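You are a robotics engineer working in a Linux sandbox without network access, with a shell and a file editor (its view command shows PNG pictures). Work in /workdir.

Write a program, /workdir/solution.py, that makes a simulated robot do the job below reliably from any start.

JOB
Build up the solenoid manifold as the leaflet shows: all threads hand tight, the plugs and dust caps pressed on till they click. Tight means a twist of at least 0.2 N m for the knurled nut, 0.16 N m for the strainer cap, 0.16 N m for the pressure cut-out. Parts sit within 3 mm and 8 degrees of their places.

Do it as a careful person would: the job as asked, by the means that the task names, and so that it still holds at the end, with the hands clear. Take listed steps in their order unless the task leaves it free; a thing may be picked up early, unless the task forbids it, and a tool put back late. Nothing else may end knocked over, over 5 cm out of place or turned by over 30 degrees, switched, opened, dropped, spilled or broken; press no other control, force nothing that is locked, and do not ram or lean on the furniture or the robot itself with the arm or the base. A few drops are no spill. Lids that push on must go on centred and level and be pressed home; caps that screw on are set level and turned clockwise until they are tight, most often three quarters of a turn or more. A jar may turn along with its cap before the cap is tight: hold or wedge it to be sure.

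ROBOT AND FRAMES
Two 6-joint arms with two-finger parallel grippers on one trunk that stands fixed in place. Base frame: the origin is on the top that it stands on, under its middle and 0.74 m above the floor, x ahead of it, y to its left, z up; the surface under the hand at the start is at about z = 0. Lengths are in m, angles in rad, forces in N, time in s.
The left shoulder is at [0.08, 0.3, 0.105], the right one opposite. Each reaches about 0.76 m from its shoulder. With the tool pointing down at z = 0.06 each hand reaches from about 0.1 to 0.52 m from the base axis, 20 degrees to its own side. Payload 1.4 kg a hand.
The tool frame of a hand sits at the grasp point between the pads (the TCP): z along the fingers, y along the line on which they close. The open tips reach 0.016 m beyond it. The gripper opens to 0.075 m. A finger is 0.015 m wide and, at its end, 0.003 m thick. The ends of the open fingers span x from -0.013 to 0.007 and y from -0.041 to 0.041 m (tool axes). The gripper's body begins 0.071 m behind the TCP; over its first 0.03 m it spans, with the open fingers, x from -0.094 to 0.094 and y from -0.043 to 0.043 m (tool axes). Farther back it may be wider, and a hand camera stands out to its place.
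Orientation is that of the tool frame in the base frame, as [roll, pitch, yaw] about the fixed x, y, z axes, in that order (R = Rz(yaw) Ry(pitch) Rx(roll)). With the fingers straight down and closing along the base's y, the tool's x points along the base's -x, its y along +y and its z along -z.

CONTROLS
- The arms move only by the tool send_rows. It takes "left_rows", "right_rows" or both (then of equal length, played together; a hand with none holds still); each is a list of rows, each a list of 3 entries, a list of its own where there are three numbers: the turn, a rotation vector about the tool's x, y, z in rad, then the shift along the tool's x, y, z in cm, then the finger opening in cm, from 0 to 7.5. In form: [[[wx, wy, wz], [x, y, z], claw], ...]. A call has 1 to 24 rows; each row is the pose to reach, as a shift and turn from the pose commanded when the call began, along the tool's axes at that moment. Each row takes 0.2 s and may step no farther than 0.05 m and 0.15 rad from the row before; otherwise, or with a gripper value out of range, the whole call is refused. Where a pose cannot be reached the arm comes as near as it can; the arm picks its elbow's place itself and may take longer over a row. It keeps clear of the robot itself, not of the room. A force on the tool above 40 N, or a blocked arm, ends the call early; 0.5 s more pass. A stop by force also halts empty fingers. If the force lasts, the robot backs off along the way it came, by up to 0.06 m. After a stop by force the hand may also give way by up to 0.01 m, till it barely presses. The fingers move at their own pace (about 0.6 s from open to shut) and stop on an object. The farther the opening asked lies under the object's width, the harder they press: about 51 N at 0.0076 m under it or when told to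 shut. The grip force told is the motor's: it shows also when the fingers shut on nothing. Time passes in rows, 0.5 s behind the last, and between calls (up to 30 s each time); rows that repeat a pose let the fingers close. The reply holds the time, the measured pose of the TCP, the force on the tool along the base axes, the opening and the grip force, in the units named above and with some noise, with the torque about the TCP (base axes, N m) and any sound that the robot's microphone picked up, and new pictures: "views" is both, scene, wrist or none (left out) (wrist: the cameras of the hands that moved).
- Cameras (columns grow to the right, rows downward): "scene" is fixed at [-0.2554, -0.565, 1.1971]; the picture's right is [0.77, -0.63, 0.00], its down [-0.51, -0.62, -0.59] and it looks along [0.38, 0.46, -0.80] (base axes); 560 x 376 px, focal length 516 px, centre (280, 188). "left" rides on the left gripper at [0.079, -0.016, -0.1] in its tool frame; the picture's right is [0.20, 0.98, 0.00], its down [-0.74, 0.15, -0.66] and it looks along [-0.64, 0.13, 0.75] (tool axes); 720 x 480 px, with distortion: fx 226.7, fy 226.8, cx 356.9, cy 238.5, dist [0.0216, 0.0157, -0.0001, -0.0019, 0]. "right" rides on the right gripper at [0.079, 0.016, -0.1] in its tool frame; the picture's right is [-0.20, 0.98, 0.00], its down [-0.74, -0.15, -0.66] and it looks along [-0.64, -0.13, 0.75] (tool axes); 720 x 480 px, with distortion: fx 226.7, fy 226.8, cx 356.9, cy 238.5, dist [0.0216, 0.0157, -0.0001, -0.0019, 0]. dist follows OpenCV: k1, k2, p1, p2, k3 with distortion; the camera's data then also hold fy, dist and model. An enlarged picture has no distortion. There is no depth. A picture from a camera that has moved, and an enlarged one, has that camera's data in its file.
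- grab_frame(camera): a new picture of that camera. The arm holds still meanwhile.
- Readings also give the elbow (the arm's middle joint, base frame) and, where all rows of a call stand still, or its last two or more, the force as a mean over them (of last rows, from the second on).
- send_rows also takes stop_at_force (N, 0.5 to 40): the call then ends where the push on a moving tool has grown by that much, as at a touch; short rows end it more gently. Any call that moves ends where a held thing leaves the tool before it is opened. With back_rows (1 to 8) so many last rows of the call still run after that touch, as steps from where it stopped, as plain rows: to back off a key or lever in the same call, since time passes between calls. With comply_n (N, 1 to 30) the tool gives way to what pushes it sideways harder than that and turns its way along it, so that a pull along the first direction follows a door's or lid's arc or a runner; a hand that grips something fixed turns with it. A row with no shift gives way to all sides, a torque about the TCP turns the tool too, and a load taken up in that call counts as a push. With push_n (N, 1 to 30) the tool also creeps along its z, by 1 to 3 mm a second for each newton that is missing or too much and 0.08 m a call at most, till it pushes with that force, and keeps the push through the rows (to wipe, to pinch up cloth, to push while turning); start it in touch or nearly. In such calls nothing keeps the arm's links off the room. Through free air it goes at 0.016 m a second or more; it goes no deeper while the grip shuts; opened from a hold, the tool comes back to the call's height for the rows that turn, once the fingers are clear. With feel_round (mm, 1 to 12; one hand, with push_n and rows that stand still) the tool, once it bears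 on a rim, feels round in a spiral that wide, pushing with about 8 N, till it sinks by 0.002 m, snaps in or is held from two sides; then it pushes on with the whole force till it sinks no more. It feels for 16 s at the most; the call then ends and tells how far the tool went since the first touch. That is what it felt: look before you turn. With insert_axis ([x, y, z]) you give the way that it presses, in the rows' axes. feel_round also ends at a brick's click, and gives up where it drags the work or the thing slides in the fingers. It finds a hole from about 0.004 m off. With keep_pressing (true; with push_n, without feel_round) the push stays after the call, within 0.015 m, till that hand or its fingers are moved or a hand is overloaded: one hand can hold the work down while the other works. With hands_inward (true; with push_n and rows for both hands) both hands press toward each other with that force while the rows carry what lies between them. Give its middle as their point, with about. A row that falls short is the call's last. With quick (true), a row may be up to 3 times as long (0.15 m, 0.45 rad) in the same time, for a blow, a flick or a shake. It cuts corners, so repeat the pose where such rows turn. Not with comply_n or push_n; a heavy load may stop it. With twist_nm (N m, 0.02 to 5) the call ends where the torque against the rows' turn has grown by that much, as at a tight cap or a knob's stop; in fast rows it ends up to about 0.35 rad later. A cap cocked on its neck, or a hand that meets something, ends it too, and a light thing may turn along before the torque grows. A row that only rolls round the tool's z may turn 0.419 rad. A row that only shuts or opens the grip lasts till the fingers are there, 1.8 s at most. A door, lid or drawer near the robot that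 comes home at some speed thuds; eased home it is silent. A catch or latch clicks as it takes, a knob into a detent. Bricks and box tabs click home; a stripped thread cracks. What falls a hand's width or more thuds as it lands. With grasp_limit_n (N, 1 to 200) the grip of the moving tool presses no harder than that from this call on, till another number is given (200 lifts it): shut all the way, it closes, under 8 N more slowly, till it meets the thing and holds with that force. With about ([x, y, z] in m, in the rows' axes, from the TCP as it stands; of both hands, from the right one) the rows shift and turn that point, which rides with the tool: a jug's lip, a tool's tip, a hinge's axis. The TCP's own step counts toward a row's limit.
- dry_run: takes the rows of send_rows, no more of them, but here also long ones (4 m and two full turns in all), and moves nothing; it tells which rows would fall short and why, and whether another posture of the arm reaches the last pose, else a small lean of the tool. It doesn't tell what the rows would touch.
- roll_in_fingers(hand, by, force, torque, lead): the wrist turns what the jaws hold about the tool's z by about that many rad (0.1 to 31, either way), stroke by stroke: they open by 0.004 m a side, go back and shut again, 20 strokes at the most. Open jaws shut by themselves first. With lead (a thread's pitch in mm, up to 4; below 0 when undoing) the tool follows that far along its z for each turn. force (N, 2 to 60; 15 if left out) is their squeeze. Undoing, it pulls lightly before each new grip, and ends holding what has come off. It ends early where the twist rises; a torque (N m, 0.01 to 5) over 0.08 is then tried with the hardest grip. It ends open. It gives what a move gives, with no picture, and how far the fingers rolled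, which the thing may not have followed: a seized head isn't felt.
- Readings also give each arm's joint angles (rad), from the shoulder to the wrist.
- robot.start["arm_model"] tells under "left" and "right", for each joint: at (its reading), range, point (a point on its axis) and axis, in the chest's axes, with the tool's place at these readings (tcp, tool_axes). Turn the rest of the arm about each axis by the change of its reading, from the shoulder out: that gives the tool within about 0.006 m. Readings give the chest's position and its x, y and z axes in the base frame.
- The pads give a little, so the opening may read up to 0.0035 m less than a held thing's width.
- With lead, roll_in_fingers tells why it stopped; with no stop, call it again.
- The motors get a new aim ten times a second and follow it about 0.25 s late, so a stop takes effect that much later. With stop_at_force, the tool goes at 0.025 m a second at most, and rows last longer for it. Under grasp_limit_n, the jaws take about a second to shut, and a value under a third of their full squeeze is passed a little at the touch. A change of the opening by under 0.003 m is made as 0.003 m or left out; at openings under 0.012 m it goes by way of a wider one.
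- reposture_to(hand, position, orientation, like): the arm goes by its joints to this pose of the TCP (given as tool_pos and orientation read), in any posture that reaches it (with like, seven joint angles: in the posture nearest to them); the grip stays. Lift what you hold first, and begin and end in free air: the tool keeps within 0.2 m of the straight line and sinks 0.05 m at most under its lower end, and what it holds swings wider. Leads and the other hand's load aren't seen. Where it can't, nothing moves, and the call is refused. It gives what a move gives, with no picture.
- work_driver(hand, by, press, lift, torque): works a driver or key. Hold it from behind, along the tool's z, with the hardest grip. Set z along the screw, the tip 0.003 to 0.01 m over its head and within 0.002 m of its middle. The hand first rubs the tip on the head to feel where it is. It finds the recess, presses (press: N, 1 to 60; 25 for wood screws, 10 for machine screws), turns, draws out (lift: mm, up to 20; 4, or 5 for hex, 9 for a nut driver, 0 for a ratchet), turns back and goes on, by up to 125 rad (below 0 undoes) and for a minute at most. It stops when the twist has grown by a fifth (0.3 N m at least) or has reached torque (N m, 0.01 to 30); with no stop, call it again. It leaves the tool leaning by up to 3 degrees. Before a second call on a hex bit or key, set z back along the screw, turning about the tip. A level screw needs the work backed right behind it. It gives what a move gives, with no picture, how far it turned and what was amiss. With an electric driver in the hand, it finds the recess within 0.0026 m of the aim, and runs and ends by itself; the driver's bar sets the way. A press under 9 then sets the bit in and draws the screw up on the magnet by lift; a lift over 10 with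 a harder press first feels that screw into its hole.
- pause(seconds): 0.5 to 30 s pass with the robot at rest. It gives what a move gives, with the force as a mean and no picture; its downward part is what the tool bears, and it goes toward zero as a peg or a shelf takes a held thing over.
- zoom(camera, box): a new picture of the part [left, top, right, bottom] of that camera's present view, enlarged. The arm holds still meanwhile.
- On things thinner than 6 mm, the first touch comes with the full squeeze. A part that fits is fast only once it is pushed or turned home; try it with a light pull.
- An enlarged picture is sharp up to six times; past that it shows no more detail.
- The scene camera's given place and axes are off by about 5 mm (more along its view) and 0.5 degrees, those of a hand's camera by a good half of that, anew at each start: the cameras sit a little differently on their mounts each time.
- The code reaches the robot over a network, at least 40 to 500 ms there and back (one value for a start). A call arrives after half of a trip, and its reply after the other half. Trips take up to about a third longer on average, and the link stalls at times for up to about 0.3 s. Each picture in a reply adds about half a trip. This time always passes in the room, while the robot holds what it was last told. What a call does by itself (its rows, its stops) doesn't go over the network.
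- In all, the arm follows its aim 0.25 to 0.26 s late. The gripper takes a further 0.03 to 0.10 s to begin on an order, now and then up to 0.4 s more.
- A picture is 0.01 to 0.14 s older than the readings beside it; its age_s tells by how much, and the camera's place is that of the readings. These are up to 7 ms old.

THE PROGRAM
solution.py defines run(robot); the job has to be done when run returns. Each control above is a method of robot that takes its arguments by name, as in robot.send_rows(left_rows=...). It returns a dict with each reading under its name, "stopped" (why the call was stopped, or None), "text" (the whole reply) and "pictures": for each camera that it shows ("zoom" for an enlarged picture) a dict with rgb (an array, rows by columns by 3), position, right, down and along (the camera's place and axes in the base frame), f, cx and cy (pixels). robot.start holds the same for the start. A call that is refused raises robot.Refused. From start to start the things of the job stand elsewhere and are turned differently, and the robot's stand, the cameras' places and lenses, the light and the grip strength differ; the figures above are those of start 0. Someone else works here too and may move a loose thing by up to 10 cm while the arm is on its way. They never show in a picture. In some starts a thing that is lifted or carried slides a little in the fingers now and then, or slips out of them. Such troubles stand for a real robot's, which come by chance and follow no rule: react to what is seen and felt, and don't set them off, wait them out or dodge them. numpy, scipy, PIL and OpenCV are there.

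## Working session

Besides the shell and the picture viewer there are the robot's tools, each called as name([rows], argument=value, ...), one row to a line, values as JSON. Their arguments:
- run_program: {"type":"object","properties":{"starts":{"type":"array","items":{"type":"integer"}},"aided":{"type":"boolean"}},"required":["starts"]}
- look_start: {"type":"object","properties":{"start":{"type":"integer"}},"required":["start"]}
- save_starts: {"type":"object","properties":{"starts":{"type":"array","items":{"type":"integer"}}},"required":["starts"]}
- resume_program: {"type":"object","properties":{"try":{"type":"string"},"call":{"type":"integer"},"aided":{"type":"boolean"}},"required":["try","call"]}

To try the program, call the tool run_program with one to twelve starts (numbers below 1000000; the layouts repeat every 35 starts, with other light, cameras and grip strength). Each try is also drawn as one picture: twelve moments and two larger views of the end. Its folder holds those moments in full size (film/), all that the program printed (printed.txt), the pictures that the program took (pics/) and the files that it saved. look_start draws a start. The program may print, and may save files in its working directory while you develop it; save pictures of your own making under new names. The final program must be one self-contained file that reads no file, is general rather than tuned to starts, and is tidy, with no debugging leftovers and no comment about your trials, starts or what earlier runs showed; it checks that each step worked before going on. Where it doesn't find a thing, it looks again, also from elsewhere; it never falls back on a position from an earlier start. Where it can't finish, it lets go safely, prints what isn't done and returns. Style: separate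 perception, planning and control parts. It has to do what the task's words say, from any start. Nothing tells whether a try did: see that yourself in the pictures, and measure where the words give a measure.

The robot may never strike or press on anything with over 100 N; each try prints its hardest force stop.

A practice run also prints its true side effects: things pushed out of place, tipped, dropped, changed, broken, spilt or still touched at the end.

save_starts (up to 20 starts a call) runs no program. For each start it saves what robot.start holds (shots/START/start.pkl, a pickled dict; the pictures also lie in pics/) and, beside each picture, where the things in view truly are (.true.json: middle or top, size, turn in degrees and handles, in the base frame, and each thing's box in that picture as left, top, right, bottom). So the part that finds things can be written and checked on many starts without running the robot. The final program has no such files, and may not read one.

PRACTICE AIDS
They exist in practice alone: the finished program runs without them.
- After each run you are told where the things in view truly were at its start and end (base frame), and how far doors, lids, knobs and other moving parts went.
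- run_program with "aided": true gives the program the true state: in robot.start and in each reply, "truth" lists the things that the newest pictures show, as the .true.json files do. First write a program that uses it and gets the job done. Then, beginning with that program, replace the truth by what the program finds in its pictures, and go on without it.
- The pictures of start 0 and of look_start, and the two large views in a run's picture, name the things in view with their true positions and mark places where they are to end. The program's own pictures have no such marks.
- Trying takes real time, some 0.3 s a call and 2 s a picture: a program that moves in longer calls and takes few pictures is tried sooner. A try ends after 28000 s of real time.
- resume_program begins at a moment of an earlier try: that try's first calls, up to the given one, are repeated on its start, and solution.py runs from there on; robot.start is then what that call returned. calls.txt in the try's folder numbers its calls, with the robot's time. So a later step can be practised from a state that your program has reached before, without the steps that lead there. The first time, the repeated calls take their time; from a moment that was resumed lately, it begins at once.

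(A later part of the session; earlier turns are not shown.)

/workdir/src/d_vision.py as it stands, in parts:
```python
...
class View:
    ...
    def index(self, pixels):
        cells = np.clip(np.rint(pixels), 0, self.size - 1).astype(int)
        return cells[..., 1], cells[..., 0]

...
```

```bash
cd /workdir; awk '/^\[220 /{p=1} /^\[234 /{p=0} p' runs/015_start0/log.txt | grep -E "send|miss" | cut -c1-130; cat > tools/ops2.sh <<'E'
#!/bin/bash
awk -v name="$2" -v nth="${3:-1}" '/^== fit_on/{ if (index($0,name)) {c++; p=(c==nth)} else p=0 } /^  plan/{p=0} p' runs/$1/log.txt | grep -E "twist|click|crack|sound|TRUTH|AT (turned|end|[0-9]|hover|wig)|range|stopped|seated" | sed -E 's/(mesh strainer|seal ring|valve coil) \[[^;]*; //g; s/; the commanded.*//; s/tilt//' | cut -c1-${W:-170}
E
chmod +x tools/ops2.sh; tools/ops2.sh 015_start0 "cut-out"; tools/ops2.sh 015_start1 "nut" 1; grep -l -i -E "click|crack|thud" runs/015*/log.txt; grep -h -i -E "click|crack|thud" runs/015*/log.txt | cut -c1-200
```

```text
[220 395s] send l 24 {'twist_nm': 0.25} gap 35.4 g 25.4 F [-2.3, 0.8, -0.3] T [-0.07, -0.12, -0.33] stopped in row 3 (left hand): 
[222 397s] send l 4  gap 35.2 g 25.2 F [-2.6, -0.8, 0.3] T [0.1, 0.1, 0.29]  
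    miss -0.6 -1.2 -0.3 -0.4 0.0 3.4
[224 399s] send l 4  gap 35.2 g 25.4 F [-2.0, -1.6, 0.1] T [0.07, 0.24, 0.35]  
    miss -0.5 -1.3 -0.1 -0.5 0.1 4.4
[226 401s] send l 4  gap 35.4 g 25.7 F [-2.0, 0.1, -0.3] T [-0.01, -0.02, 0.34]  
    miss -0.4 -0.6 0.1 -0.3 -0.0 3.8
[228 403s] send l 4  gap 35.4 g 25.7 F [-2.0, 1.3, 0.6] T [-0.05, 0.08, 0.25]  
    miss -0.3 -0.3 -0.1 -0.2 -0.1 3.8
[230 405s] send l 4  gap 35.2 g 24.8 F [-1.2, 0.1, 1.5] T [0.1, 0.07, 0.29]  
    miss 0.1 0.3 0.3 0.1 -0.3 4.0
[232 406s] send l 1  gap 43.2 g 0.1 F [-2.6, -0.6, -0.2] T [-0.03, 0.0, 0.09]  
[233 408s] send l 5  gap 43.2 g 0.1 F [-0.2, -0.1, -0.4] T [-0.03, -0.03, -0.07]  
    miss -0.1 0.3 -3.2 0.1 -0.1 1.3
[235 413s] send l 12  gap 43.2 g 0.1 F [0.7, 0.0, -0.8] T [0.0, 0.02, 0.03]  
[236 415s] send r 9  gap 56.0 g 0.1 F [0.6, -0.7, 0.0] T [0.02, 0.03, 0.01]  
[238 418s] send r 5  gap 44.0 g 0.0 F [0.3, 0.2, 1.6] T [-0.02, 0.02, 0.0]  
    miss 1.8 -1.2 3.3 0.2 -0.5 -0.1
[239 420s] send r 3  gap 44.0 g 0.0 F [-0.8, -0.3, 0.9] T [0.01, 0.06, 0.01]  
    miss -0.0 0.0 0.9 0.2 0.1 0.4
[240 421s] send r 5  gap 44.0 g 0.0 F [-1.0, -0.9, 0.6] T [0.04, 0.04, 0.01]  
    miss -0.8 1.4 -1.6 0.1 0.0 0.4
[241 423s] send r 3  gap 44.0 g 0.1 F [0.3, -0.1, -1.8] T [0.05, -0.02, -0.01]  
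    miss -1.2 0.9 -1.8 -0.2 0.5 -0.1
[242 424s] send r 3  gap 44.0 g 0.2 F [0.3, 1.0, -0.3] T [0.01, -0.02, -0.01]  
    miss 0.5 0.1 -0.6 -0.2 0.0 -0.1
[243 426s] send r 4  gap 44.0 g 0.1 F [0.6, 0.1, 0.6] T [-0.02, 0.02, 0.0]  
    miss 1.1 -1.7 3.0 -0.1 -0.1 -0.1
[244 427s] send r 4  gap 44.0 g 0.0 F [0.7, 0.6, 0.4] T [-0.01, 0.02, 0.02]  
    miss 0.3 -0.9 0.1 -0.2 -0.3 -0.0
[245 428s] send r 3  gap 44.0 g 0.0 F [-0.3, -0.5, -0.1] T [-0.02, -0.05, 0.02]  
    miss -0.8 -0.7 -0.2 -0.1 0.0 -0.0
[246 430s] send r 2 {'grasp_limit_n': 25} gap 25.3 g 24.5 F [-0.5, 0.1, -0.7] T [-0.01, 0.03, 0.0]  
[247 432s] send r 5  gap 25.3 g 24.7 F [1.1, -0.1, -1.7] T [0.03, -0.08, -0.01]  
    miss -0.8 -0.4 -3.4 0.2 0.4 0.2
[248 435s] send r 9  gap 25.3 g 24.7 F [-2.4, -1.1, -0.9] T [-0.01, -0.01, -0.06]  
[250 439s] send r 7  gap 25.3 g 24.7 F [-0.9, 0.2, -0.4] T [0.0, -0.02, -0.04]  
    miss 1.5 -2.2 3.3 0.4 -0.5 -0.1
[251 440s] send r 3  gap 25.3 g 24.4 F [-0.3, -1.5, -1.4] T [0.02, 0.04, 0.05]  
    miss -1.1 -0.1 -1.0 -0.1 0.1 0.3
[252 442s] send r 3  gap 25.3 g 24.7 F [-3.0, -1.7, -1.3] T [0.02, 0.0, 0.0]  
    miss 0.1 0.1 -1.0 -0.0 0.1 0.3
[253 443s] send r 4  gap 25.3 g 24.4 F [-0.5, -0.5, -0.1] T [-0.02, 0.04, 0.03]  
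    miss 1.2 0.4 2.2 0.0 -0.1 0.0
[254 444s] send r 1  gap 43.2 g 0.0 F [-0.8, -0.8, 0.7] T [0.0, -0.02, 0.06]  
[255 446s] send r 7  gap 43.2 g 0.1 F [-0.6, 0.0, -1.3] T [0.02, -0.02, 0.05]  
    miss 0.1 0.2 -2.7 -0.1 0.4 -0.1
[256 449s] send r 6  gap 43.2 g 0.0 F [1.9, 0.7, 0.2] T [-0.01, 0.05, -0.03]  
[258 452s] send r 4  gap 43.2 g 0.1 F [4.4, -0.6, 1.2] T [-0.08, 0.07, 0.05]  
[260 454s] send r 4  gap 43.2 g 0.0 F [-0.6, 0.6, 0.4] T [0.02, 0.05, -0.01]  
    miss 1.8 -1.1 4.0 -0.1 -0.6 0.3
[261 455s] send r 3  gap 43.2 g 0.1 F [-1.1, -0.4, 1.0] T [-0.02, 0.01, -0.03]  
    miss -0.2 0.0 -0.8 0.3 0.0 0.0
[262 457s] send r 5  gap 43.2 g 0.1 F [-0.7, -0.5, 1.5] T [0.04, 0.03, 0.01]  
    miss -0.1 -0.7 0.6 -0.1 0.3 -0.2
[263 459s] send r 4  gap 43.2 g 0.0 F [-2.5, -1.3, 1.2] T [-0.02, 0.08, 0.09]  
    miss 0.1 0.8 -0.0 -0.1 -0.2 0.1
[264 460s] send r 3  gap 43.2 g 0.1 F [-1.2, 0.7, -0.1] T [-0.01, 0.05, 0.0]  
    miss -0.3 0.0 -1.0 0.1 -0.1 0.1
[265 462s] send r 2 {'grasp_limit_n': 25} gap 25.3 g 24.9 F [-0.2, -0.5, 0.4] T [0.0, 0.04, -0.03]  
[266 464s] send r 5  gap 25.3 g 25.2 F [-0.1, 0.6, -3.9] T [-0.01, -0.08, 0.06]  
    miss -3.1 0.5 -4.9 -0.1 1.0 -0.1
[267 469s] send r 21  gap 25.3 g 24.8 F [3.8, -1.6, -0.6] T [-0.06, 0.0, 0.04]  
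[269 472s] send r 7  gap 25.3 g 25.4 F [0.6, 0.3, 0.4] T [-0.01, 0.07, -0.04]  
    miss 0.4 -1.4 3.4 -0.8 -0.2 0.6
[270 473s] send r 3  gap 25.3 g 25.0 F [-0.3, 0.9, 0.3] T [-0.03, -0.01, 0.01]  
    miss -0.2 0.0 -0.9 0.1 -0.2 0.2
[271 475s] send r 4  gap 25.3 g 25.4 F [0.5, 1.6, 1.3] T [-0.1, 0.03, 0.04]  
    miss 0.9 0.2 2.1 0.5 0.3 -0.4
[272 476s] send r 1  gap 43.4 g 0.1 F [1.6, 0.3, 0.9] T [-0.01, 0.02, 0.02]  
[273 478s] send r 7  gap 43.4 g 0.0 F [-0.7, 0.2, -0.9] T [-0.05, 0.0, 0.02]  
    miss 1.1 1.4 -4.8 0.7 0.6 -0.4
[274 483s] send r 20  gap 56.3 g 0.0 F [-2.0, -0.3, -0.5] T [0.0, -0.05, 0.0]  
[276 485s] send r 4  gap 44.5 g 0.1 F [0.1, -0.2, 0.8] T [0.01, 0.04, 0.0]  
    miss 0.5 -3.0 4.9 0.2 -0.5 0.2
[277 486s] send r 3  gap 44.5 g 0.0 F [-1.0, -1.9, 0.0] T [-0.03, 0.02, 0.03]  
    miss -0.7 0.2 -0.1 0.1 0.2 0.3
[278 488s] send r 5  gap 44.5 g 0.1 F [1.5, -1.1, 0.7] T [0.03, 0.05, 0.07]  
    miss 0.4 1.4 0.9 -0.1 -0.0 -0.2
[279 490s] send r 3  gap 44.5 g 0.0 F [1.1, 0.3, 0.2] T [0.02, 0.04, 0.04]  
    miss -0.4 0.7 -1.8 0.0 0.1 -0.1
[280 491s] send r 3  gap 44.5 g 0.1 F [0.9, 0.9, 0.4] T [0.02, 0.03, -0.01]  
    miss -0.0 0.6 -0.1 0.1 -0.1 -0.1
[281 493s] send r 2 {'grasp_limit_n': 25} gap 26.9 g 23.5 F [1.1, 0.3, 0.8] T [-0.01, 0.02, -0.01]  
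[282 495s] send r 5  gap 26.6 g 22.9 F [-1.2, 0.0, -1.5] T [0.04, -0.06, -0.03]  
    miss 0.7 -1.2 -7.0 -0.2 0.8 -0.1
[283 497s] send r 9  gap 26.6 g 22.4 F [-1.8, -2.9, -2.2] T [0.01, -0.02, -0.03]  
[286 502s] send r 4  gap 26.6 g 22.2 F [0.0, 0.6, -0.1] T [-0.01, -0.05, -0.01]  
    miss -0.0 -1.0 4.1 0.4 -1.1 0.2
[287 503s] send r 4  gap 26.6 g 21.8 F [-2.5, -2.5, 2.3] T [-0.02, -0.1, 0.0]  
    miss 0.4 -0.9 3.8 0.2 -0.6 0.1
[288 504s] send r 3  gap 26.6 g 22.5 F [-2.4, -2.1, 2.0] T [-0.02, -0.1, 0.01]  
    miss 0.5 -0.7 3.9 0.0 -0.2 -0.0
[289 506s] send r 4  gap 26.6 g 22.5 F [3.0, 2.9, 6.2] T [-0.06, -0.07, -0.04]  
    miss 0.5 -0.8 3.9 0.2 -0.3 -0.0
[290 507s] send r 3  gap 26.6 g 22.2 F [1.8, 3.1, 6.6] T [-0.1, -0.02, 0.0]  
    miss -0.0 -0.6 3.8 0.4 -0.4 -0.0
[292 511s] send r 6  gap 26.6 g 22.3 F [-2.3, -2.7, -2.7] T [0.0, -0.07, 0.01]  
    miss -0.4 0.1 -4.9 -0.5 0.4 0.1
[293 512s] send r 4  gap 26.6 g 21.3 F [0.5, 1.8, 0.1] T [-0.06, -0.02, 0.01]  
    miss 0.0 -0.3 -4.3 -0.5 0.4 -0.0
[294 514s] send r 4  gap 26.6 g 22.2 F [1.3, 1.6, 0.7] T [-0.03, -0.04, -0.01]  
    miss -1.1 0.5 -2.0 0.0 0.4 -0.1
[295 515s] send r 3  gap 26.6 g 22.5 F [4.1, 5.2, 0.9] T [-0.09, -0.01, -0.01]  
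    miss 0.1 0.4 1.8 0.4 0.3 -0.1
[296 517s] send r 3  gap 26.6 g 21.9 F [1.2, 1.8, 0.5] T [-0.01, -0.01, 0.01]  
    miss -0.6 1.1 -0.4 0.3 0.3 -0.0
[297 520s] send r 13  gap 26.6 g 22.1 F [-0.1, -0.7, -1.3] T [-0.02, -0.01, -0.03]  
[299 523s] send r 3  gap 26.6 g 22.0 F [2.6, 3.4, -0.1] T [-0.03, -0.01, -0.03]  
    miss 0.2 0.2 -0.8 -0.4 -0.1 -0.0
[300 525s] send r 4  gap 26.6 g 22.0 F [1.4, 2.3, 0.1] T [-0.04, -0.01, -0.01]  
    miss -0.6 -0.7 0.5 0.0 -0.0 -0.0
[301 526s] send r 4  gap 26.6 g 22.6 F [1.2, 1.6, 1.0] T [-0.05, 0.01, -0.01]  
    miss -0.4 -1.1 1.2 0.1 -0.2 -0.0
[302 528s] send r 4  gap 26.6 g 22.4 F [1.3, 2.7, 1.2] T [-0.01, 0.03, -0.01]  
    miss -0.1 -0.5 2.8 0.3 -0.3 -0.0
[304 535s] send r 23 {'twist_nm': 0.25} gap 26.4 g 22.0 F [-0.6, 0.4, -0.5] T [0.01, -0.01, 0.03]  
[306 537s] send r 1  gap 34.4 g 0.0 F [-0.3, -1.1, -0.7] T [0.0, -0.01, 0.04]  
[307 542s] send r 23  gap 34.4 g 0.0 F [-1.7, -2.2, -2.4] T [-0.01, -0.01, -0.03]  
[308 543s] send r 3  gap 34.4 g 0.0 F [0.5, -0.1, -1.4] T [0.06, -0.03, 0.0]  
    miss 1.2 -1.0 1.4 0.3 -0.2 -0.4
[309 545s] send r 3  gap 34.4 g 0.0 F [2.1, -0.2, 0.9] T [0.03, -0.01, -0.03]  
    miss -0.2 0.2 1.2 0.4 -0.1 0.4
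[310 546s] send r 2 {'grasp_limit_n': 25} gap 26.9 g 24.3 F [-0.9, 0.2, -0.7] T [0.07, -0.06, -0.03]  
[311 552s] send r 23 {'twist_nm': 0.25} gap 26.9 g 24.5 F [2.2, 2.5, 2.4] T [-0.19, 0.12, 0.05]  
[313 554s] send r 1  gap 34.7 g 0.0 F [0.9, 0.1, 0.4] T [-0.04, -0.01, 0.06]  
[314 559s] send r 23  gap 34.7 g 0.1 F [1.4, 2.2, 1.1] T [-0.05, -0.07, -0.04]  
[315 560s] send r 3  gap 34.7 g 0.1 F [1.8, 1.6, 1.0] T [-0.01, -0.02, -0.06]  
    miss 0.0 0.4 -1.9 -0.2 -0.2 -0.2
[316 562s] send r 3  gap 34.7 g 0.1 F [-0.3, -0.4, -0.4] T [0.02, -0.05, -0.01]  
    miss -1.5 -1.2 -1.7 -0.5 0.4 -0.0
[317 563s] send r 3  gap 34.7 g 0.0 F [-0.2, -2.1, -1.1] T [0.0, -0.03, -0.04]  
    miss -0.9 0.1 1.3 -0.0 0.0 0.2
[318 564s] send r 3  gap 34.7 g 0.1 F [3.8, 2.8, 2.9] T [0.01, 0.05, 0.02]  
    miss 0.4 0.6 1.3 0.2 -0.1 0.2
[319 566s] send r 3  gap 34.7 g 0.0 F [1.8, 2.5, 0.5] T [-0.02, 0.02, 0.0]  
    miss -0.4 -0.5 -0.6 0.0 -0.0 0.3
[320 567s] send r 2 {'grasp_limit_n': 25} gap 25.9 g 23.6 F [-1.0, -3.0, 0.5] T [0.09, -0.04, 0.02]  
[321 572s] send r 23 {'twist_nm': 0.25} gap 25.8 g 22.9 F [1.6, 2.1, 1.2] T [-0.12, 0.14, 0.09]  
[323 574s] send r 1  gap 34.7 g 0.1 F [0.4, 1.2, -0.1] T [-0.05, -0.02, 0.01]  
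[324 580s] send r 23  gap 34.7 g 0.0 F [2.2, 2.5, 1.1] T [0.04, -0.06, -0.09]  
[325 581s] send r 3  gap 34.7 g 0.0 F [1.9, 1.7, 0.9] T [0.03, -0.04, 0.0]  
    miss 2.8 1.2 1.4 0.2 0.1 -0.7
[326 582s] send r 4  gap 34.7 g 0.1 F [2.1, 2.5, 0.9] T [-0.01, 0.01, -0.03]  
    miss -1.1 -2.1 -0.2 -0.2 0.2 0.1
[327 584s] send r 3  gap 34.7 g 0.1 F [-1.2, -1.4, -1.1] T [0.05, -0.01, -0.02]  
    miss -0.3 0.2 2.2 0.3 -0.0 0.1
[328 585s] send r 3  gap 34.7 g 0.0 F [3.0, 4.3, 1.9] T [-0.05, 0.02, -0.02]  
    miss 0.2 1.5 1.2 0.2 -0.4 0.1
[329 586s] send r 3  gap 34.7 g 0.1 F [0.8, 1.2, 0.1] T [0.0, 0.01, -0.03]  
    miss -1.1 0.2 -1.2 -0.1 -0.1 0.0
[330 588s] send r 2 {'grasp_limit_n': 25} gap 25.9 g 23.7 F [0.3, -0.1, 0.2] T [-0.02, -0.03, -0.02]  
[331 593s] send r 23 {'twist_nm': 0.25} gap 25.3 g 21.0 F [3.2, 1.8, 2.8] T [0.0, 0.07, 0.08]  
[333 595s] send r 1  gap 35.2 g 0.0 F [-0.5, -1.4, -0.8] T [0.02, -0.08, 0.04]  
[334 600s] send r 23  gap 35.2 g 0.0 F [1.8, 1.5, 1.0] T [0.01, -0.04, -0.04]  
[335 602s] send r 3  gap 35.2 g 0.0 F [1.9, 2.2, 1.0] T [-0.02, -0.03, -0.03]  
    miss 1.1 -0.8 -2.3 -0.4 0.0 -0.2
[336 603s] send r 3  gap 35.2 g 0.1 F [2.4, 2.3, 0.2] T [-0.05, -0.05, -0.04]  
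    miss 0.2 -0.6 -0.4 -0.1 0.1 -0.1
[337 605s] send r 2 {'grasp_limit_n': 25} gap 26.9 g 24.2 F [-0.8, -0.4, -0.5] T [0.09, -0.01, -0.06]  
[338 610s] send r 23 {'twist_nm': 0.25} gap 26.9 g 24.1 F [2.0, 1.8, 1.6] T [-0.12, 0.11, 0.05]  
[340 612s] send r 1  gap 34.9 g 0.0 F [1.6, 2.0, 0.9] T [-0.01, -0.08, 0.04]  
[341 617s] send r 23  gap 34.9 g 0.1 F [1.2, 0.4, 0.1] T [0.0, -0.02, 0.01]  
[342 618s] send r 3  gap 34.9 g 0.1 F [1.1, 1.4, 0.0] T [0.0, -0.05, 0.0]  
    miss -0.1 0.5 0.4 0.0 -0.0 0.1
[343 620s] send r 2 {'grasp_limit_n': 25} gap 26.9 g 23.2 F [2.5, 3.4, 1.1] T [-0.18, 0.24, 0.03]  
[344 625s] send r 23 {'twist_nm': 0.25} gap 26.9 g 23.6 F [3.5, 3.7, 1.9] T [0.03, 0.06, 0.02]  
[346 627s] send r 1  gap 34.9 g 0.2 F [-0.4, -1.4, -0.8] T [0.02, -0.07, 0.05]  
[347 632s] send r 23  gap 34.9 g 0.0 F [1.1, 2.2, 0.7] T [0.02, -0.02, -0.06]  
[348 634s] send r 3  gap 34.9 g 0.0 F [2.8, 2.2, 0.9] T [0.01, -0.02, -0.01]  
    miss -0.5 0.4 0.5 0.2 -0.3 0.2
[349 636s] send r 2 {'grasp_limit_n': 25} gap 25.3 g 23.1 F [0.0, 0.2, 0.1] T [0.08, -0.01, 0.03]  
[350 641s] send r 23 {'twist_nm': 0.25} gap 25.3 g 23.0 F [-0.3, -1.2, 0.0] T [0.29, -0.17, 0.0]  
[352 643s] send r 1  gap 35.4 g 0.0 F [0.4, -0.1, -0.4] T [-0.04, -0.04, 0.09]  
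[353 648s] send r 23  gap 35.4 g 0.1 F [1.0, 1.9, 0.4] T [0.01, 0.0, -0.03]  
[354 650s] send r 3  gap 35.4 g 0.0 F [2.7, 2.4, 0.0] T [0.01, 0.0, -0.04]  
    miss 0.8 0.4 -0.5 -0.3 0.3 -0.1
[355 651s] send r 3  gap 35.4 g 0.0 F [1.7, 0.9, 0.2] T [0.0, -0.01, -0.05]  
    miss -1.1 -0.5 -0.1 -0.2 0.3 -0.0
[356 652s] send r 3  gap 35.4 g 0.1 F [2.6, 2.0, 1.5] T [-0.03, 0.01, -0.03]  
    miss -0.4 -0.2 0.1 0.2 0.0 0.2
[357 654s] send r 2 {'grasp_limit_n': 25} gap 26.6 g 24.8 F [2.2, 2.3, 0.8] T [-0.2, 0.11, -0.02]  
[358 659s] send r 23 {'twist_nm': 0.25} gap 26.6 g 23.5 F [1.9, 1.2, 1.3] T [-0.03, 0.08, 0.05]  
[360 661s] send r 1  gap 34.6 g 0.1 F [-1.1, -0.2, -0.3] T [-0.01, -0.04, 0.03]  
[361 666s] send r 23  gap 34.6 g 0.0 F [1.5, 1.9, 1.2] T [0.0, -0.01, -0.06]  
[362 668s] send r 3  gap 34.6 g 0.1 F [2.1, 2.2, 0.4] T [-0.01, -0.06, -0.02]  
    miss 1.7 1.1 -0.2 0.3 -0.3 -0.3
[363 669s] send r 3  gap 34.6 g 0.1 F [0.9, 0.7, -0.4] T [0.06, -0.05, -0.04]  
    miss -0.3 -0.5 0.4 -0.2 0.0 0.4
[364 670s] send r 2 {'grasp_limit_n': 25} gap 27.0 g 25.3 F [-1.4, -2.6, -0.4] T [-0.03, 0.06, -0.01]  
[365 673s] send r 23 {'twist_nm': 0.25} gap 27.0 g 26.1 F [-1.0, -0.5, -0.9] T [-0.02, -0.06, -0.31] stopped in row 7 (right hand)
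[367 675s] send r 4  gap 27.0 g 25.0 F [-0.4, -0.3, 0.2] T [-0.13, -0.03, 0.31]  
    miss 0.0 -1.2 -0.0 -0.3 -0.4 3.4
[369 677s] send r 4  gap 27.0 g 25.0 F [1.9, 2.0, 2.3] T [-0.04, -0.05, 0.37]  
    miss 0.1 -1.2 0.2 -0.4 -0.3 3.8
[371 679s] send r 4  gap 27.0 g 25.5 F [-0.6, -0.8, 0.5] T [-0.03, 0.13, 0.4]  
    miss 0.1 -0.3 -0.2 -0.2 -0.5 4.4
[373 682s] send r 4  gap 26.9 g 24.5 F [1.3, 2.0, 0.7] T [0.06, -0.07, 0.31]  
    miss 0.6 0.9 0.1 -0.1 -0.2 3.6
[375 684s] send r 4  gap 26.1 g 25.0 F [0.7, 1.3, 1.8] T [-0.06, -0.03, 0.15]  
    miss 1.2 2.5 -0.2 0.4 -0.5 2.0
[377 686s] send r 1  gap 35.0 g 0.0 F [1.1, 1.3, 1.2] T [0.0, -0.02, 0.04]  
[378 688s] send r 5  gap 35.0 g 0.1 F [-1.4, -1.6, -2.3] T [0.03, -0.06, -0.02]  
    miss -0.5 -0.9 -1.4 0.0 -0.2 0.9
[380 694s] send r 21  gap 35.0 g 0.1 F [2.2, -1.8, 2.6] T [0.02, 0.03, -0.04]  
[381 699s] send l 19  gap 53.1 g 0.0 F [0.6, 1.1, 1.0] T [0.04, 0.05, 0.0]  
[383 702s] send l 4  gap 40.2 g 0.0 F [-1.0, 1.2, -1.3] T [0.03, 0.0, -0.03]  
    miss 0.2 0.6 -0.7 0.1 0.3 -0.3
[384 704s] send l 5  gap 40.2 g 0.0 F [0.7, 0.4, 0.6] T [0.01, 0.01, -0.04]  
    miss 2.0 -1.1 1.9 -0.1 0.0 0.1
[385 705s] send l 3  gap 40.2 g 0.1 F [1.4, -1.2, 0.5] T [-0.02, 0.06, -0.03]  
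    miss -1.2 0.4 -1.7 0.4 0.1 -0.0
[386 706s] send l 3  gap 40.2 g 0.1 F [0.6, -1.3, 0.0] T [0.05, 0.01, 0.0]  
    miss -0.2 -0.1 -0.3 -0.1 -0.3 0.2
[387 708s] send l 2 {'grasp_limit_n': 200} gap 22.4 g 1.4 F [0.7, -0.9, 0.7] T [0.0, 0.0, 0.01]  
[388 709s] send l 5  gap 22.4 g 1.8 F [-2.7, 1.8, -3.0] T [-0.03, -0.05, 0.01]  
    miss -2.7 2.6 -2.0 0.3 0.3 0.0
[389 712s] send l 9  gap 22.4 g 1.5 F [-1.8, -0.7, -1.5] T [0.0, 0.0, -0.01]  
[392 715s] send l 5  gap 22.4 g 1.4 F [5.5, -1.2, 2.0] T [-0.06, 0.07, 0.04]  
    miss -0.1 0.4 -0.6 0.3 -0.1 -0.2
[394 717s] send l 3  gap 22.4 g 1.5 F [-0.4, -0.7, 1.4] T [0.03, 0.01, -0.01]  
    miss 0.7 0.6 1.4 -0.0 -0.1 -0.0
[395 718s] send l 3  gap 22.4 g 1.4 F [-0.1, -0.7, 0.3] T [0.03, 0.02, -0.02]  
    miss 0.1 0.2 -0.2 0.0 -0.0 0.0
[396 720s] send l 6  gap 23.0 g 4.8 F [1.3, -0.3, 0.5] T [0.01, 0.02, 0.02]  
    miss -0.9 0.0 -1.9 0.1 0.3 0.2
[398 723s] send l 6  gap 23.0 g 5.2 F [-0.1, 0.4, 1.1] T [0.0, 0.0, 0.02]  
    miss -0.6 -0.0 0.8 -0.1 0.2 0.3
[400 726s] send l 6  gap 23.0 g 5.2 F [-0.7, -0.3, 1.4] T [0.03, 0.03, 0.0]  
    miss -1.2 -0.0 -0.4 -0.2 -0.1 0.3
[401 729s] send l 11  gap 23.0 g 5.0 F [0.1, 0.2, 1.0] T [0.02, 0.0, -0.05]  
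< truncated lines 232-696 >
... T [0.06, -0.02, 0.0]  
[770 1482s] send l 24 {'twist_nm': 0.25} gap 26.9 g 23.3 F [3.0, -2.6, 2.8] T [0.01, 0.04, 0.09]  
[772 1484s] send l 1  gap 34.7 g 0.1 F [0.0, 0.8, 0.3] T [-0.02, 0.03, 0.04]  
[773 1490s] send l 24  gap 34.7 g 0.0 F [1.5, -1.1, 0.5] T [0.0, 0.0, -0.03]  
[774 1491s] send l 3  gap 34.7 g 0.2 F [1.9, -1.1, 0.8] T [0.03, -0.02, -0.04]  
    miss 1.2 -1.1 1.0 -0.0 0.1 -0.3
[775 1492s] send l 3  gap 34.7 g 0.0 F [1.4, -1.6, 1.2] T [0.05, 0.0, -0.02]  
    miss -0.9 -0.1 0.2 -0.0 0.1 -0.3
[776 1493s] send l 3  gap 34.7 g 0.1 F [1.4, -0.4, 1.2] T [0.01, 0.02, -0.02]  
    miss 0.2 1.4 -0.7 -0.0 -0.1 0.5
[777 1495s] send l 3  gap 34.7 g 0.1 F [-0.3, 1.3, -1.2] T [0.02, 0.01, 0.01]  
    miss -0.3 -0.2 0.5 -0.1 -0.1 0.3
[778 1496s] send l 2 {'grasp_limit_n': 25} gap 27.0 g 24.5 F [0.2, -0.5, 0.2] T [0.05, 0.09, 0.0]  
[779 1502s] send l 24 {'twist_nm': 0.25} gap 27.2 g 24.2 F [0.6, -1.3, 2.0] T [-0.18, -0.3, 0.08]  
[781 1504s] send l 1  gap 35.2 g 0.0 F [1.5, -1.3, 0.9] T [0.02, 0.07, 0.06]  
[782 1509s] send l 24  gap 35.2 g 0.1 F [-0.3, -0.2, 0.1] T [0.04, -0.03, -0.01]  
[783 1510s] send l 3  gap 35.2 g 0.1 F [-0.1, -0.4, 0.5] T [0.05, 0.0, -0.01]  
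    miss 0.3 -0.2 -0.2 0.0 0.0 -0.4
[784 1512s] send l 2 {'grasp_limit_n': 25} gap 26.6 g 23.2 F [-0.2, -0.6, 1.2] T [-0.01, -0.03, -0.01]  
[785 1518s] send l 24 {'twist_nm': 0.25} gap 26.6 g 23.5 F [1.9, -2.1, 2.1] T [0.06, 0.11, 0.07]  
[787 1519s] send l 1  gap 34.6 g 0.0 F [1.3, -1.0, 1.6] T [-0.01, 0.04, 0.04]  
[788 1525s] send l 24  gap 34.6 g 0.0 F [1.8, -1.0, 0.2] T [0.02, 0.01, -0.03]  
[789 1526s] send l 3  gap 34.6 g 0.1 F [1.8, -0.8, 0.4] T [-0.01, -0.03, -0.02]  
    miss 0.5 -0.4 -1.2 0.2 0.3 -0.2
[790 1527s] send l 3  gap 34.6 g 0.0 F [1.4, -1.1, -0.1] T [0.02, 0.04, -0.06]  
    miss 0.1 -0.3 0.3 0.1 -0.1 0.2
[791 1529s] send l 2 {'grasp_limit_n': 25} gap 26.7 g 23.7 F [0.0, -0.7, -0.6] T [-0.06, -0.01, 0.0]  
[792 1534s] send l 24 {'twist_nm': 0.25} gap 26.6 g 22.9 F [1.7, -3.4, 1.9] T [0.07, 0.0, 0.05]  
[794 1536s] send l 1  gap 34.6 g 0.1 F [2.3, -2.4, 1.6] T [-0.01, 0.03, 0.02]  
[795 1542s] send l 24  gap 34.6 g 0.0 F [2.0, -0.9, 0.5] T [0.01, -0.02, -0.02]  
[796 1543s] send l 3  gap 34.6 g 0.0 F [2.5, -2.3, 1.1] T [0.03, 0.04, 0.0]  
    miss -0.8 0.9 -0.2 -0.1 -0.1 -0.1
[797 1544s] send l 3  gap 34.6 g 0.0 F [-1.9, 0.4, -0.7] T [-0.03, 0.01, -0.07]  
    miss -1.1 1.1 0.0 -0.0 -0.0 -0.1
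[798 1546s] send l 3  gap 34.6 g 0.0 F [-2.1, 0.2, -1.5] T [-0.03, -0.04, -0.06]  
    miss 1.0 -0.4 1.4 -0.2 -0.3 0.1
[799 1547s] send l 3  gap 34.6 g 0.0 F [-2.1, 1.4, -0.4] T [-0.04, -0.03, -0.01]  
    miss 0.5 -0.6 0.8 -0.0 -0.0 0.3
[800 1548s] send l 3  gap 34.6 g 0.1 F [-1.1, 0.1, -0.8] T [-0.02, -0.02, -0.01]  
    miss 0.3 -0.0 0.0 0.0 0.2 0.4
[801 1550s] send l 2 {'grasp_limit_n': 25} gap 27.0 g 24.1 F [-0.1, -1.4, 1.4] T [0.1, 0.03, -0.03]  
[802 1555s] send l 24 {'twist_nm': 0.25} gap 27.0 g 24.4 F [1.2, -2.5, 2.3] T [0.04, -0.08, 0.07]  
[804 1557s] send l 1  gap 35.0 g 0.1 F [0.4, -0.5, 2.3] T [0.02, 0.07, 0.06]  
[805 1562s] send l 24  gap 35.0 g 0.1 F [2.6, -2.0, 0.6] T [0.04, 0.01, 0.03]  
[806 1564s] send l 3  gap 35.0 g 0.1 F [2.0, -2.0, 1.4] T [0.01, 0.03, -0.03]  
    miss -0.2 -0.6 -0.7 0.2 0.3 -0.8
[807 1565s] send l 2 {'grasp_limit_n': 25} gap 26.9 g 24.1 F [-1.0, 0.4, -0.1] T [-0.01, 0.0, -0.01]  
[808 1572s] send l 24 {'twist_nm': 0.25} gap 26.9 g 23.7 F [1.9, -1.5, 2.3] T [-0.11, -0.06, 0.05]  
[810 1573s] send l 1  gap 34.7 g 0.0 F [1.3, -1.0, 1.3] T [-0.01, 0.08, 0.06]  
[811 1579s] send l 24  gap 34.7 g 0.1 F [0.7, -0.4, 0.5] T [0.01, 0.0, -0.02]  
[812 1580s] send l 3  gap 34.7 g 0.1 F [2.5, -0.8, 1.0] T [0.02, 0.01, -0.05]  
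    miss -0.0 0.3 -0.5 0.0 -0.1 0.2
[813 1582s] send l 2 {'grasp_limit_n': 25} gap 26.6 g 24.8 F [-0.4, 0.5, 0.0] T [-0.02, 0.07, -0.01]  
[814 1583s] send l 1  gap 34.6 g 0.1 F [-1.3, 0.1, -1.1] T [0.0, -0.04, -0.01]  
[815 1584s] send l 5  gap 34.6 g 0.0 F [0.1, -0.2, -0.1] T [-0.05, -0.04, -0.02]  
    miss -0.1 0.1 -0.5 -0.0 0.0 0.2
[817 1595s] send l 16  gap 68.6 g 0.0 F [0.3, -2.3, 0.8] T [-0.02, -0.01, 0.08]  
[818 1599s] send l 16  gap 68.6 g 0.0 F [-0.4, 0.5, -0.2] T [0.04, 0.03, 0.0]  
[820 1604s] send l 4  gap 55.7 g 0.0 F [-0.6, -1.7, 0.4] T [0.04, 0.01, -0.01]  
    miss -0.3 -1.1 -0.4 -0.1 0.1 0.3
[821 1605s] send l 5  gap 55.7 g 0.1 F [0.1, -0.2, 0.6] T [0.0, 0.04, 0.03]  
    miss 0.5 -1.0 2.0 -0.2 -0.1 -0.2
[822 1607s] send l 4  gap 55.7 g 0.0 F [-0.9, 1.0, 1.3] T [-0.01, 0.03, -0.01]  
    miss 0.6 0.3 0.0 -0.2 -0.1 -0.2
[823 1608s] send l 2 {'grasp_limit_n': 30} gap 37.8 g 28.1 F [-0.4, 0.2, -0.3] T [-0.01, 0.01, 0.02]  
[824 1610s] send l 5  gap 37.8 g 28.6 F [-0.1, 0.1, -1.7] T [-0.05, -0.02, -0.01]  
    miss 0.3 -0.2 -5.5 0.5 0.2 -0.1
[825 1617s] send l 20  gap 37.8 g 28.5 F [0.4, -1.9, 0.6] T [0.0, 0.02, -0.04]  
[827 1621s] send l 7  gap 37.8 g 28.5 F [0.3, -0.5, 1.4] T [0.01, 0.0, -0.06]  
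    miss 0.2 0.5 -0.9 0.1 0.2 -0.1
[828 1622s] send l 5  gap 37.8 g 28.1 F [0.6, 0.0, 1.6] T [0.07, 0.03, -0.01]  
    miss 0.4 -0.8 1.0 -0.1 -0.0 0.1
[829 1623s] send l 1  gap 55.8 g 0.1 F [0.5, 0.2, 1.2] T [0.04, 0.02, -0.02]  
[830 1626s] send l 8  gap 55.8 g 0.1 F [0.0, -0.5, -1.1] T [-0.02, -0.01, -0.06]  
    miss -0.3 -0.4 -0.3 0.3 0.0 -0.1
[831 1630s] send l 16  gap 55.8 g 0.1 F [-1.0, 1.4, -0.9] T [0.02, -0.05, 0.02]  
[833 1632s] send l 4  gap 43.8 g 0.0 F [-0.3, -0.4, 0.0] T [0.04, 0.0, 0.01]  
    miss 1.1 0.4 1.7 -0.5 -0.2 -0.2
[834 1634s] send l 5  gap 43.8 g 0.1 F [0.5, 0.0, 0.1] T [0.04, 0.04, -0.04]  
    miss -1.2 -1.1 0.7 0.2 0.0 0.1
[835 1635s] send l 3  gap 43.8 g 0.0 F [0.8, -1.8, -0.1] T [0.04, 0.01, 0.02]  
    miss -0.7 1.3 -1.8 0.4 0.1 0.0
[836 1636s] send l 3  gap 43.8 g 0.0 F [-1.8, 0.0, -0.7] T [-0.02, 0.0, 0.02]  
    miss -0.2 1.0 -1.4 0.4 0.1 -0.1
[837 1638s] send l 3  gap 43.8 g 0.0 F [-0.4, -0.3, -0.4] T [0.01, 0.01, -0.03]  
    miss 1.1 -1.5 2.0 -0.3 -0.1 -0.0
[838 1639s] send l 3  gap 43.8 g 0.0 F [-0.8, -0.2, 1.4] T [0.02, -0.01, 0.02]  
    miss 0.4 0.2 -0.3 -0.2 0.0 -0.1
[839 1641s] send l 2 {'grasp_limit_n': 30} gap 24.3 g 29.8 F [0.3, -1.8, 1.4] T [0.01, 0.06, -0.04]  
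[840 1643s] send l 5  gap 24.3 g 29.9 F [-1.0, 0.6, -1.7] T [-0.03, 0.0, 0.0]  
    miss -0.4 0.3 -4.9 0.4 0.2 0.1
[841 1648s] send l 13  gap 24.3 g 30.2 F [-4.0, 1.1, -3.3] T [-0.01, -0.06, -0.02]  
[842 1651s] send l 12  gap 24.3 g 29.6 F [2.2, -1.1, -0.8] T [0.07, 0.02, -0.01]  
[845 1654s] send l 4  gap 24.3 g 29.7 F [1.0, -1.1, 0.9] T [0.02, 0.0, -0.03]  
    miss 1.1 -0.3 -0.2 0.4 0.1 -0.3
[846 1656s] send l 3  gap 24.3 g 30.0 F [0.4, -0.9, 0.0] T [0.03, 0.0, 0.01]  
    miss -0.9 0.1 -0.6 -0.0 0.2 -0.0
[848 1659s] send l 3  gap 24.3 g 30.5 F [-0.5, 0.6, 0.7] T [-0.01, 0.04, -0.02]  
    miss 1.5 0.1 2.2 -0.1 -0.3 0.1
[849 1660s] send l 3  gap 24.3 g 30.3 F [0.4, -0.9, -0.2] T [0.01, 0.0, 0.04]  
    miss -0.3 0.5 -1.4 -0.0 0.1 0.1
[850 1662s] send l 3  gap 24.3 g 29.9 F [0.2, 0.5, -0.5] T [0.04, -0.01, -0.02]  
    miss -0.3 0.3 -1.4 -0.0 0.1 0.1
[851 1663s] send l 3  gap 24.3 g 30.2 F [0.0, -0.3, -0.3] T [0.02, -0.02, 0.0]  
    miss -0.8 -0.2 -1.2 -0.0 0.1 0.0
[852 1664s] send l 3  gap 24.3 g 30.0 F [-0.5, 0.5, -0.5] T [0.03, 0.01, -0.04]  
    miss -0.4 -0.0 0.1 -0.0 0.1 0.0
[853 1666s] send l 6  gap 24.3 g 30.0 F [1.8, -0.1, 0.3] T [0.01, 0.02, 0.03]  
    miss -0.4 0.7 2.5 -0.1 -0.0 0.1
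[855 1669s] send l 4  gap 24.3 g 29.8 F [0.5, 0.2, 0.1] T [0.01, -0.01, 0.0]  
    miss 0.8 -0.0 3.4 -0.1 -0.4 0.1
[857 1672s] send l 4  gap 24.3 g 29.8 F [-0.2, 0.1, 1.0] T [0.0, 0.01, 0.0]  
    miss 1.1 -0.1 3.2 -0.1 -0.4 0.1
[858 1674s] send l 4  gap 24.3 g 30.0 F [1.0, -0.4, 0.3] T [0.01, -0.01, -0.02]  
    miss 0.5 -0.3 4.0 -0.1 -0.4 0.2
[859 1676s] send l 4  gap 24.3 g 30.0 F [-0.4, -0.6, 0.4] T [0.03, 0.02, -0.01]  
    miss 0.4 0.5 3.1 -0.1 -0.4 0.2
[860 1677s] send l 4  gap 24.3 g 30.0 F [0.4, 0.1, 1.4] T [0.0, 0.01, 0.0]  
    miss 0.6 -0.0 4.2 -0.1 -0.4 0.0
[861 1679s] send l 4  gap 24.3 g 30.0 F [0.7, 0.6, -0.1] T [0.0, 0.01, -0.01]  
    miss 0.4 -0.3 3.6 -0.1 -0.4 0.0
[862 1680s] send l 4  gap 24.3 g 30.0 F [0.1, 0.4, 1.2] T [0.04, 0.0, 0.02]  
    miss 1.0 -0.3 4.2 -0.1 -0.6 0.0
[863 1682s] send l 4  gap 24.3 g 29.8 F [0.2, 0.2, 0.5] T [0.04, 0.0, -0.01]  
    miss 1.0 -0.4 3.6 -0.1 -0.5 0.1
[865 1685s] send l 4  gap 24.3 g 30.0 F [-0.5, 0.9, -0.6] T [-0.03, 0.0, 0.02]  
    miss 0.5 0.0 -0.0 -0.1 -0.3 0.0
[866 1686s] send l 1  gap 32.3 g 0.1 F [-1.3, 0.7, -0.6] T [0.01, -0.04, -0.02]  
[867 1688s] send l 5  gap 32.3 g 0.1 F [-1.1, -0.6, -1.7] T [0.0, -0.03, 0.03]  
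    miss -0.6 0.3 -0.8 0.0 0.1 0.1
    TRUTH pressure cut-out [0.313, 0.02, 0.092] -47.0 1 [0.069, 0.115]
    AT hover [-1.2 -1.  76.6]  [0.3 0.4] F [1.2 1.8 0.5]
    range -1.2999999999999985 1.3000000000000043 27
    TRUTH pressure cut-out [0.314, 0.02, 0.097] 27.0 1 [0.074, 0.121]
    AT 74.5 [ 0.8 -0.2 75. ]  [ 0. -0.] F [1.4 2.3 0.1]
    AT 72.0 [ 1.1  0.2 73.2]  [ 0.1 -0.2] F [1.2 1.6 1. ]
    AT 69.5 [ 0.2  0.5 72.3]  [ 0.4 -0.3] F [1.3 2.7 1.2]
    TRUTH pressure cut-out [0.312, 0.021, 0.094] 28.0 0 [0.071, 0.117]
[304 535s] send r 23 {'twist_nm': 0.25} gap 26.4 g 22.0 F [-0.6, 0.4, -0.5] T [0.01, -0.01, 0.03]  
    AT turned 2.59 [-0.1  0.6 71.2]  [ 0.4 -0.3] F [-0.6  0.4 -0.5]
    TRUTH pressure cut-out [0.313, 0.021, 0.094] -120.0 1 [0.07, 0.117]
[311 552s] send r 23 {'twist_nm': 0.25} gap 26.9 g 24.5 F [2.2, 2.5, 2.4] T [-0.19, 0.12, 0.05]  
    AT turned 2.59 [-0.   0.3 71.8]  [-0.4 -0.4] F [2.2 2.5 2.4]
    TRUTH pressure cut-out [0.313, 0.02, 0.091] 91.0 0 [0.068, 0.114]
[321 572s] send r 23 {'twist_nm': 0.25} gap 25.8 g 22.9 F [1.6, 2.1, 1.2] T [-0.12, 0.14, 0.09]  
    AT turned 2.59 [ 0.   0.6 68.6]  [0.  0.1] F [1.6 2.1 1.2]
    TRUTH pressure cut-out [0.313, 0.02, 0.091] -58.0 0 [0.068, 0.114]
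[331 593s] send r 23 {'twist_nm': 0.25} gap 25.3 g 21.0 F [3.2, 1.8, 2.8] T [0.0, 0.07, 0.08]  
    AT turned 2.59 [-0.1  1.6 66.7]  [-0.  -0.4] F [3.2 1.8 2.8]
    TRUTH pressure cut-out [0.313, 0.02, 0.09] 157.0 0 [0.067, 0.113]
[338 610s] send r 23 {'twist_nm': 0.25} gap 26.9 g 24.1 F [2.0, 1.8, 1.6] T [-0.12, 0.11, 0.05]  
    AT turned 2.58 [-0.1 -0.3 65.4]  [ 0.  -0.1] F [2.  1.8 1.6]
    TRUTH pressure cut-out [0.313, 0.02, 0.09] 10.0 0 [0.067, 0.113]
[344 625s] send r 23 {'twist_nm': 0.25} gap 26.9 g 23.6 F [3.5, 3.7, 1.9] T [0.03, 0.06, 0.02]  
    AT turned 2.58 [ 0.1  1.  65. ]  [-0.2 -0.3] F [3.5 3.7 1.9]
    TRUTH pressure cut-out [0.313, 0.02, 0.089] -139.0 0 [0.066, 0.112]
[350 641s] send r 23 {'twist_nm': 0.25} gap 25.3 g 23.0 F [-0.3, -1.2, 0.0] T [0.29, -0.17, 0.0]  
    AT turned 2.58 [ 0.4 -0.  64. ]  [-0.3  0.2] F [-0.3 -1.2  0. ]
    TRUTH pressure cut-out [0.313, 0.02, 0.089] 72.0 0 [0.066, 0.112]
[358 659s] send r 23 {'twist_nm': 0.25} gap 26.6 g 23.5 F [1.9, 1.2, 1.3] T [-0.03, 0.08, 0.05]  
    AT turned 2.59 [ 0.1  0.1 63.6]  [ 0.  -0.5] F [1.9 1.2 1.3]
    TRUTH pressure cut-out [0.313, 0.02, 0.088] -76.0 0 [0.065, 0.111]
[365 673s] send r 23 {'twist_nm': 0.25} gap 27.0 g 26.1 F [-1.0, -0.5, -0.9] T [-0.02, -0.06, -0.31] stopped in row 7 (right hand): the torque grew by the amount asked
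    AT turned 0.70 [ 1.5  0.4 63.4]  [-0.1 -0.4] F [-1.  -0.5 -0.9]
    TRUTH pressure cut-out [0.313, 0.02, 0.088] -116.0 0 [0.065, 0.111]
    TRUTH pressure cut-out [0.313, 0.02, 0.088] -117.0 0 [0.065, 0.111]
    TRUTH pressure cut-out [0.313, 0.02, 0.088] -121.0 0 [0.065, 0.111]
    TRUTH pressure cut-out [0.313, 0.02, 0.088] -121.0 0 [0.065, 0.111]
    TRUTH pressure cut-out [0.313, 0.02, 0.088] -121.0 0 [0.065, 0.111]
    TRUTH pressure cut-out [0.313, 0.02, 0.088] -121.0 0 [0.065, 0.111]
    AT end [-3.2  1.3 63.1]  [ 0.5 -0.5] F [0.7 1.3 1.8]
    TRUTH pressure cut-out [0.313, 0.02, 0.088] -121.0 0 [0.065, 0.111]
## seated pressure cut-out [148.4   0.1  66.1]
    TRUTH knurled nut [0.349, 0.168, 0.119] -104.0 2 [0.11, 0.127]
    AT hover [ -0.   -0.1 107.3]  [0.  0.1] F [0.5 0.6 0.1]
    range -1.2999999999999985 1.3000000000000043 27
    TRUTH knurled nut [0.349, 0.166, 0.116] -30.0 1 [0.107, 0.124]
    AT 106.0 [ -0.7  -0.9 106. ]  [0.  0.1] F [ 1.6 -1.   0.3]
    AT 103.5 [ -0.7  -0.5 103.9]  [0.  0.1] F [ 1.9 -0.4  1.1]
    AT 101.0 [ -0.4   0.1 102. ]  [-0.2 -0.3] F [ 2.8 -1.1  0.7]
    AT 98.5 [ -0.5   0.2 101.9]  [-0.1 -0.3] F [ 2.2 -1.9  3. ]
    TRUTH knurled nut [0.348, 0.168, 0.11] -29.0 0 [0.102, 0.118]
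[478 886s] send l 23 {'twist_nm': 0.25} gap 26.9 g 25.9 F [0.8, -0.7, 1.2] T [-0.03, -0.22, 0.1]  
    AT turned 2.59 [ -1.   -0.5 101.5]  [-0.4  0.2] F [ 0.8 -0.7  1.2]
    TRUTH knurled nut [0.348, 0.168, 0.11] -178.0 0 [0.102, 0.118]
[484 902s] send l 23 {'twist_nm': 0.25} gap 26.9 g 26.1 F [0.4, -0.8, 1.5] T [-0.04, 0.05, 0.07]  
    AT turned 2.58 [ -1.7  -0.3 101.5]  [ 0.4 -0. ] F [ 0.4 -0.8  1.5]
    TRUTH knurled nut [0.348, 0.168, 0.109] 34.0 0 [0.101, 0.117]
[494 923s] send l 23 {'twist_nm': 0.25} gap 27.2 g 25.7 F [0.2, -0.8, 1.0] T [-0.01, -0.27, 0.06]  
    AT turned 2.58 [ -0.2  -0.4 101.1]  [-0.4  0.3] F [ 0.2 -0.8  1. ]
    TRUTH knurled nut [0.348, 0.168, 0.109] -114.0 0 [0.101, 0.117]
[503 942s] send l 23 {'twist_nm': 0.25} gap 26.9 g 25.4 F [0.2, -1.0, 1.8] T [0.03, -0.21, 0.04]  
    AT turned 2.59 [  0.3  -0.2 101.2]  [ 0.1 -0.1] F [ 0.2 -1.   1.8]
    TRUTH knurled nut [0.348, 0.168, 0.108] 98.0 0 [0.1, 0.116]
[510 958s] send l 23 {'twist_nm': 0.25} gap 26.9 g 24.9 F [2.6, -1.4, 1.3] T [0.1, 0.04, 0.08]  
    AT turned 2.59 [ -1.5  -0.1 100.1]  [-0.7 -0. ] F [ 2.6 -1.4  1.3]
    TRUTH knurled nut [0.348, 0.168, 0.108] -50.0 0 [0.1, 0.116]
[520 979s] send l 23 {'twist_nm': 0.25} gap 26.9 g 25.5 F [1.0, -1.3, 2.6] T [0.08, -0.1, 0.03]  
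    AT turned 2.58 [  0.4  -0.2 100. ]  [-0.  -0.1] F [ 1.  -1.3  2.6]
    TRUTH knurled nut [0.348, 0.168, 0.107] 164.0 0 [0.099, 0.116]
[530 1000s] send l 23 {'twist_nm': 0.25} gap 26.6 g 25.3 F [2.2, -1.5, 1.1] T [-0.07, 0.03, 0.04]  
    AT turned 2.59 [ -0.1  -0.2 100.8]  [-0.1  0.1] F [ 2.2 -1.5  1.1]
    TRUTH knurled nut [0.348, 0.168, 0.107] 18.0 0 [0.099, 0.115]
[539 1019s] send l 23 {'twist_nm': 0.25} gap 26.6 g 25.7 F [1.6, -1.5, 0.9] T [-0.01, 0.03, 0.09]  
    AT turned 2.58 [ -0.6  -0.5 100.9]  [0.3 0.3] F [ 1.6 -1.5  0.9]
    TRUTH knurled nut [0.348, 0.168, 0.107] -129.0 0 [0.099, 0.115]
[546 1036s] send l 23 {'twist_nm': 0.25} gap 26.6 g 25.6 F [1.5, -0.1, 0.8] T [-0.02, -0.3, 0.06]  
    AT turned 2.58 [-1.1 -0.5 99.2]  [-0.2  0.1] F [ 1.5 -0.1  0.8]
    TRUTH knurled nut [0.348, 0.168, 0.106] 82.0 0 [0.098, 0.114]
[556 1056s] send l 23 {'twist_nm': 0.25} gap 26.6 g 25.9 F [1.7, -0.9, 1.7] T [0.05, -0.05, 0.06]  
    AT turned 2.58 [-0.4 -0.4 98.2]  [-0.   0.2] F [ 1.7 -0.9  1.7]
    TRUTH knurled nut [0.348, 0.168, 0.106] -66.0 0 [0.098, 0.114]
    AT end [ 0.  -0.3 97.3]  [-0.2  0.3] F [-0.4 -0.1 -0.2]
    TRUTH knurled nut [0.348, 0.168, 0.106] -66.0 0 [0.098, 0.114]
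## seated knurled nut [-71.5  -0.1  98.5]
```

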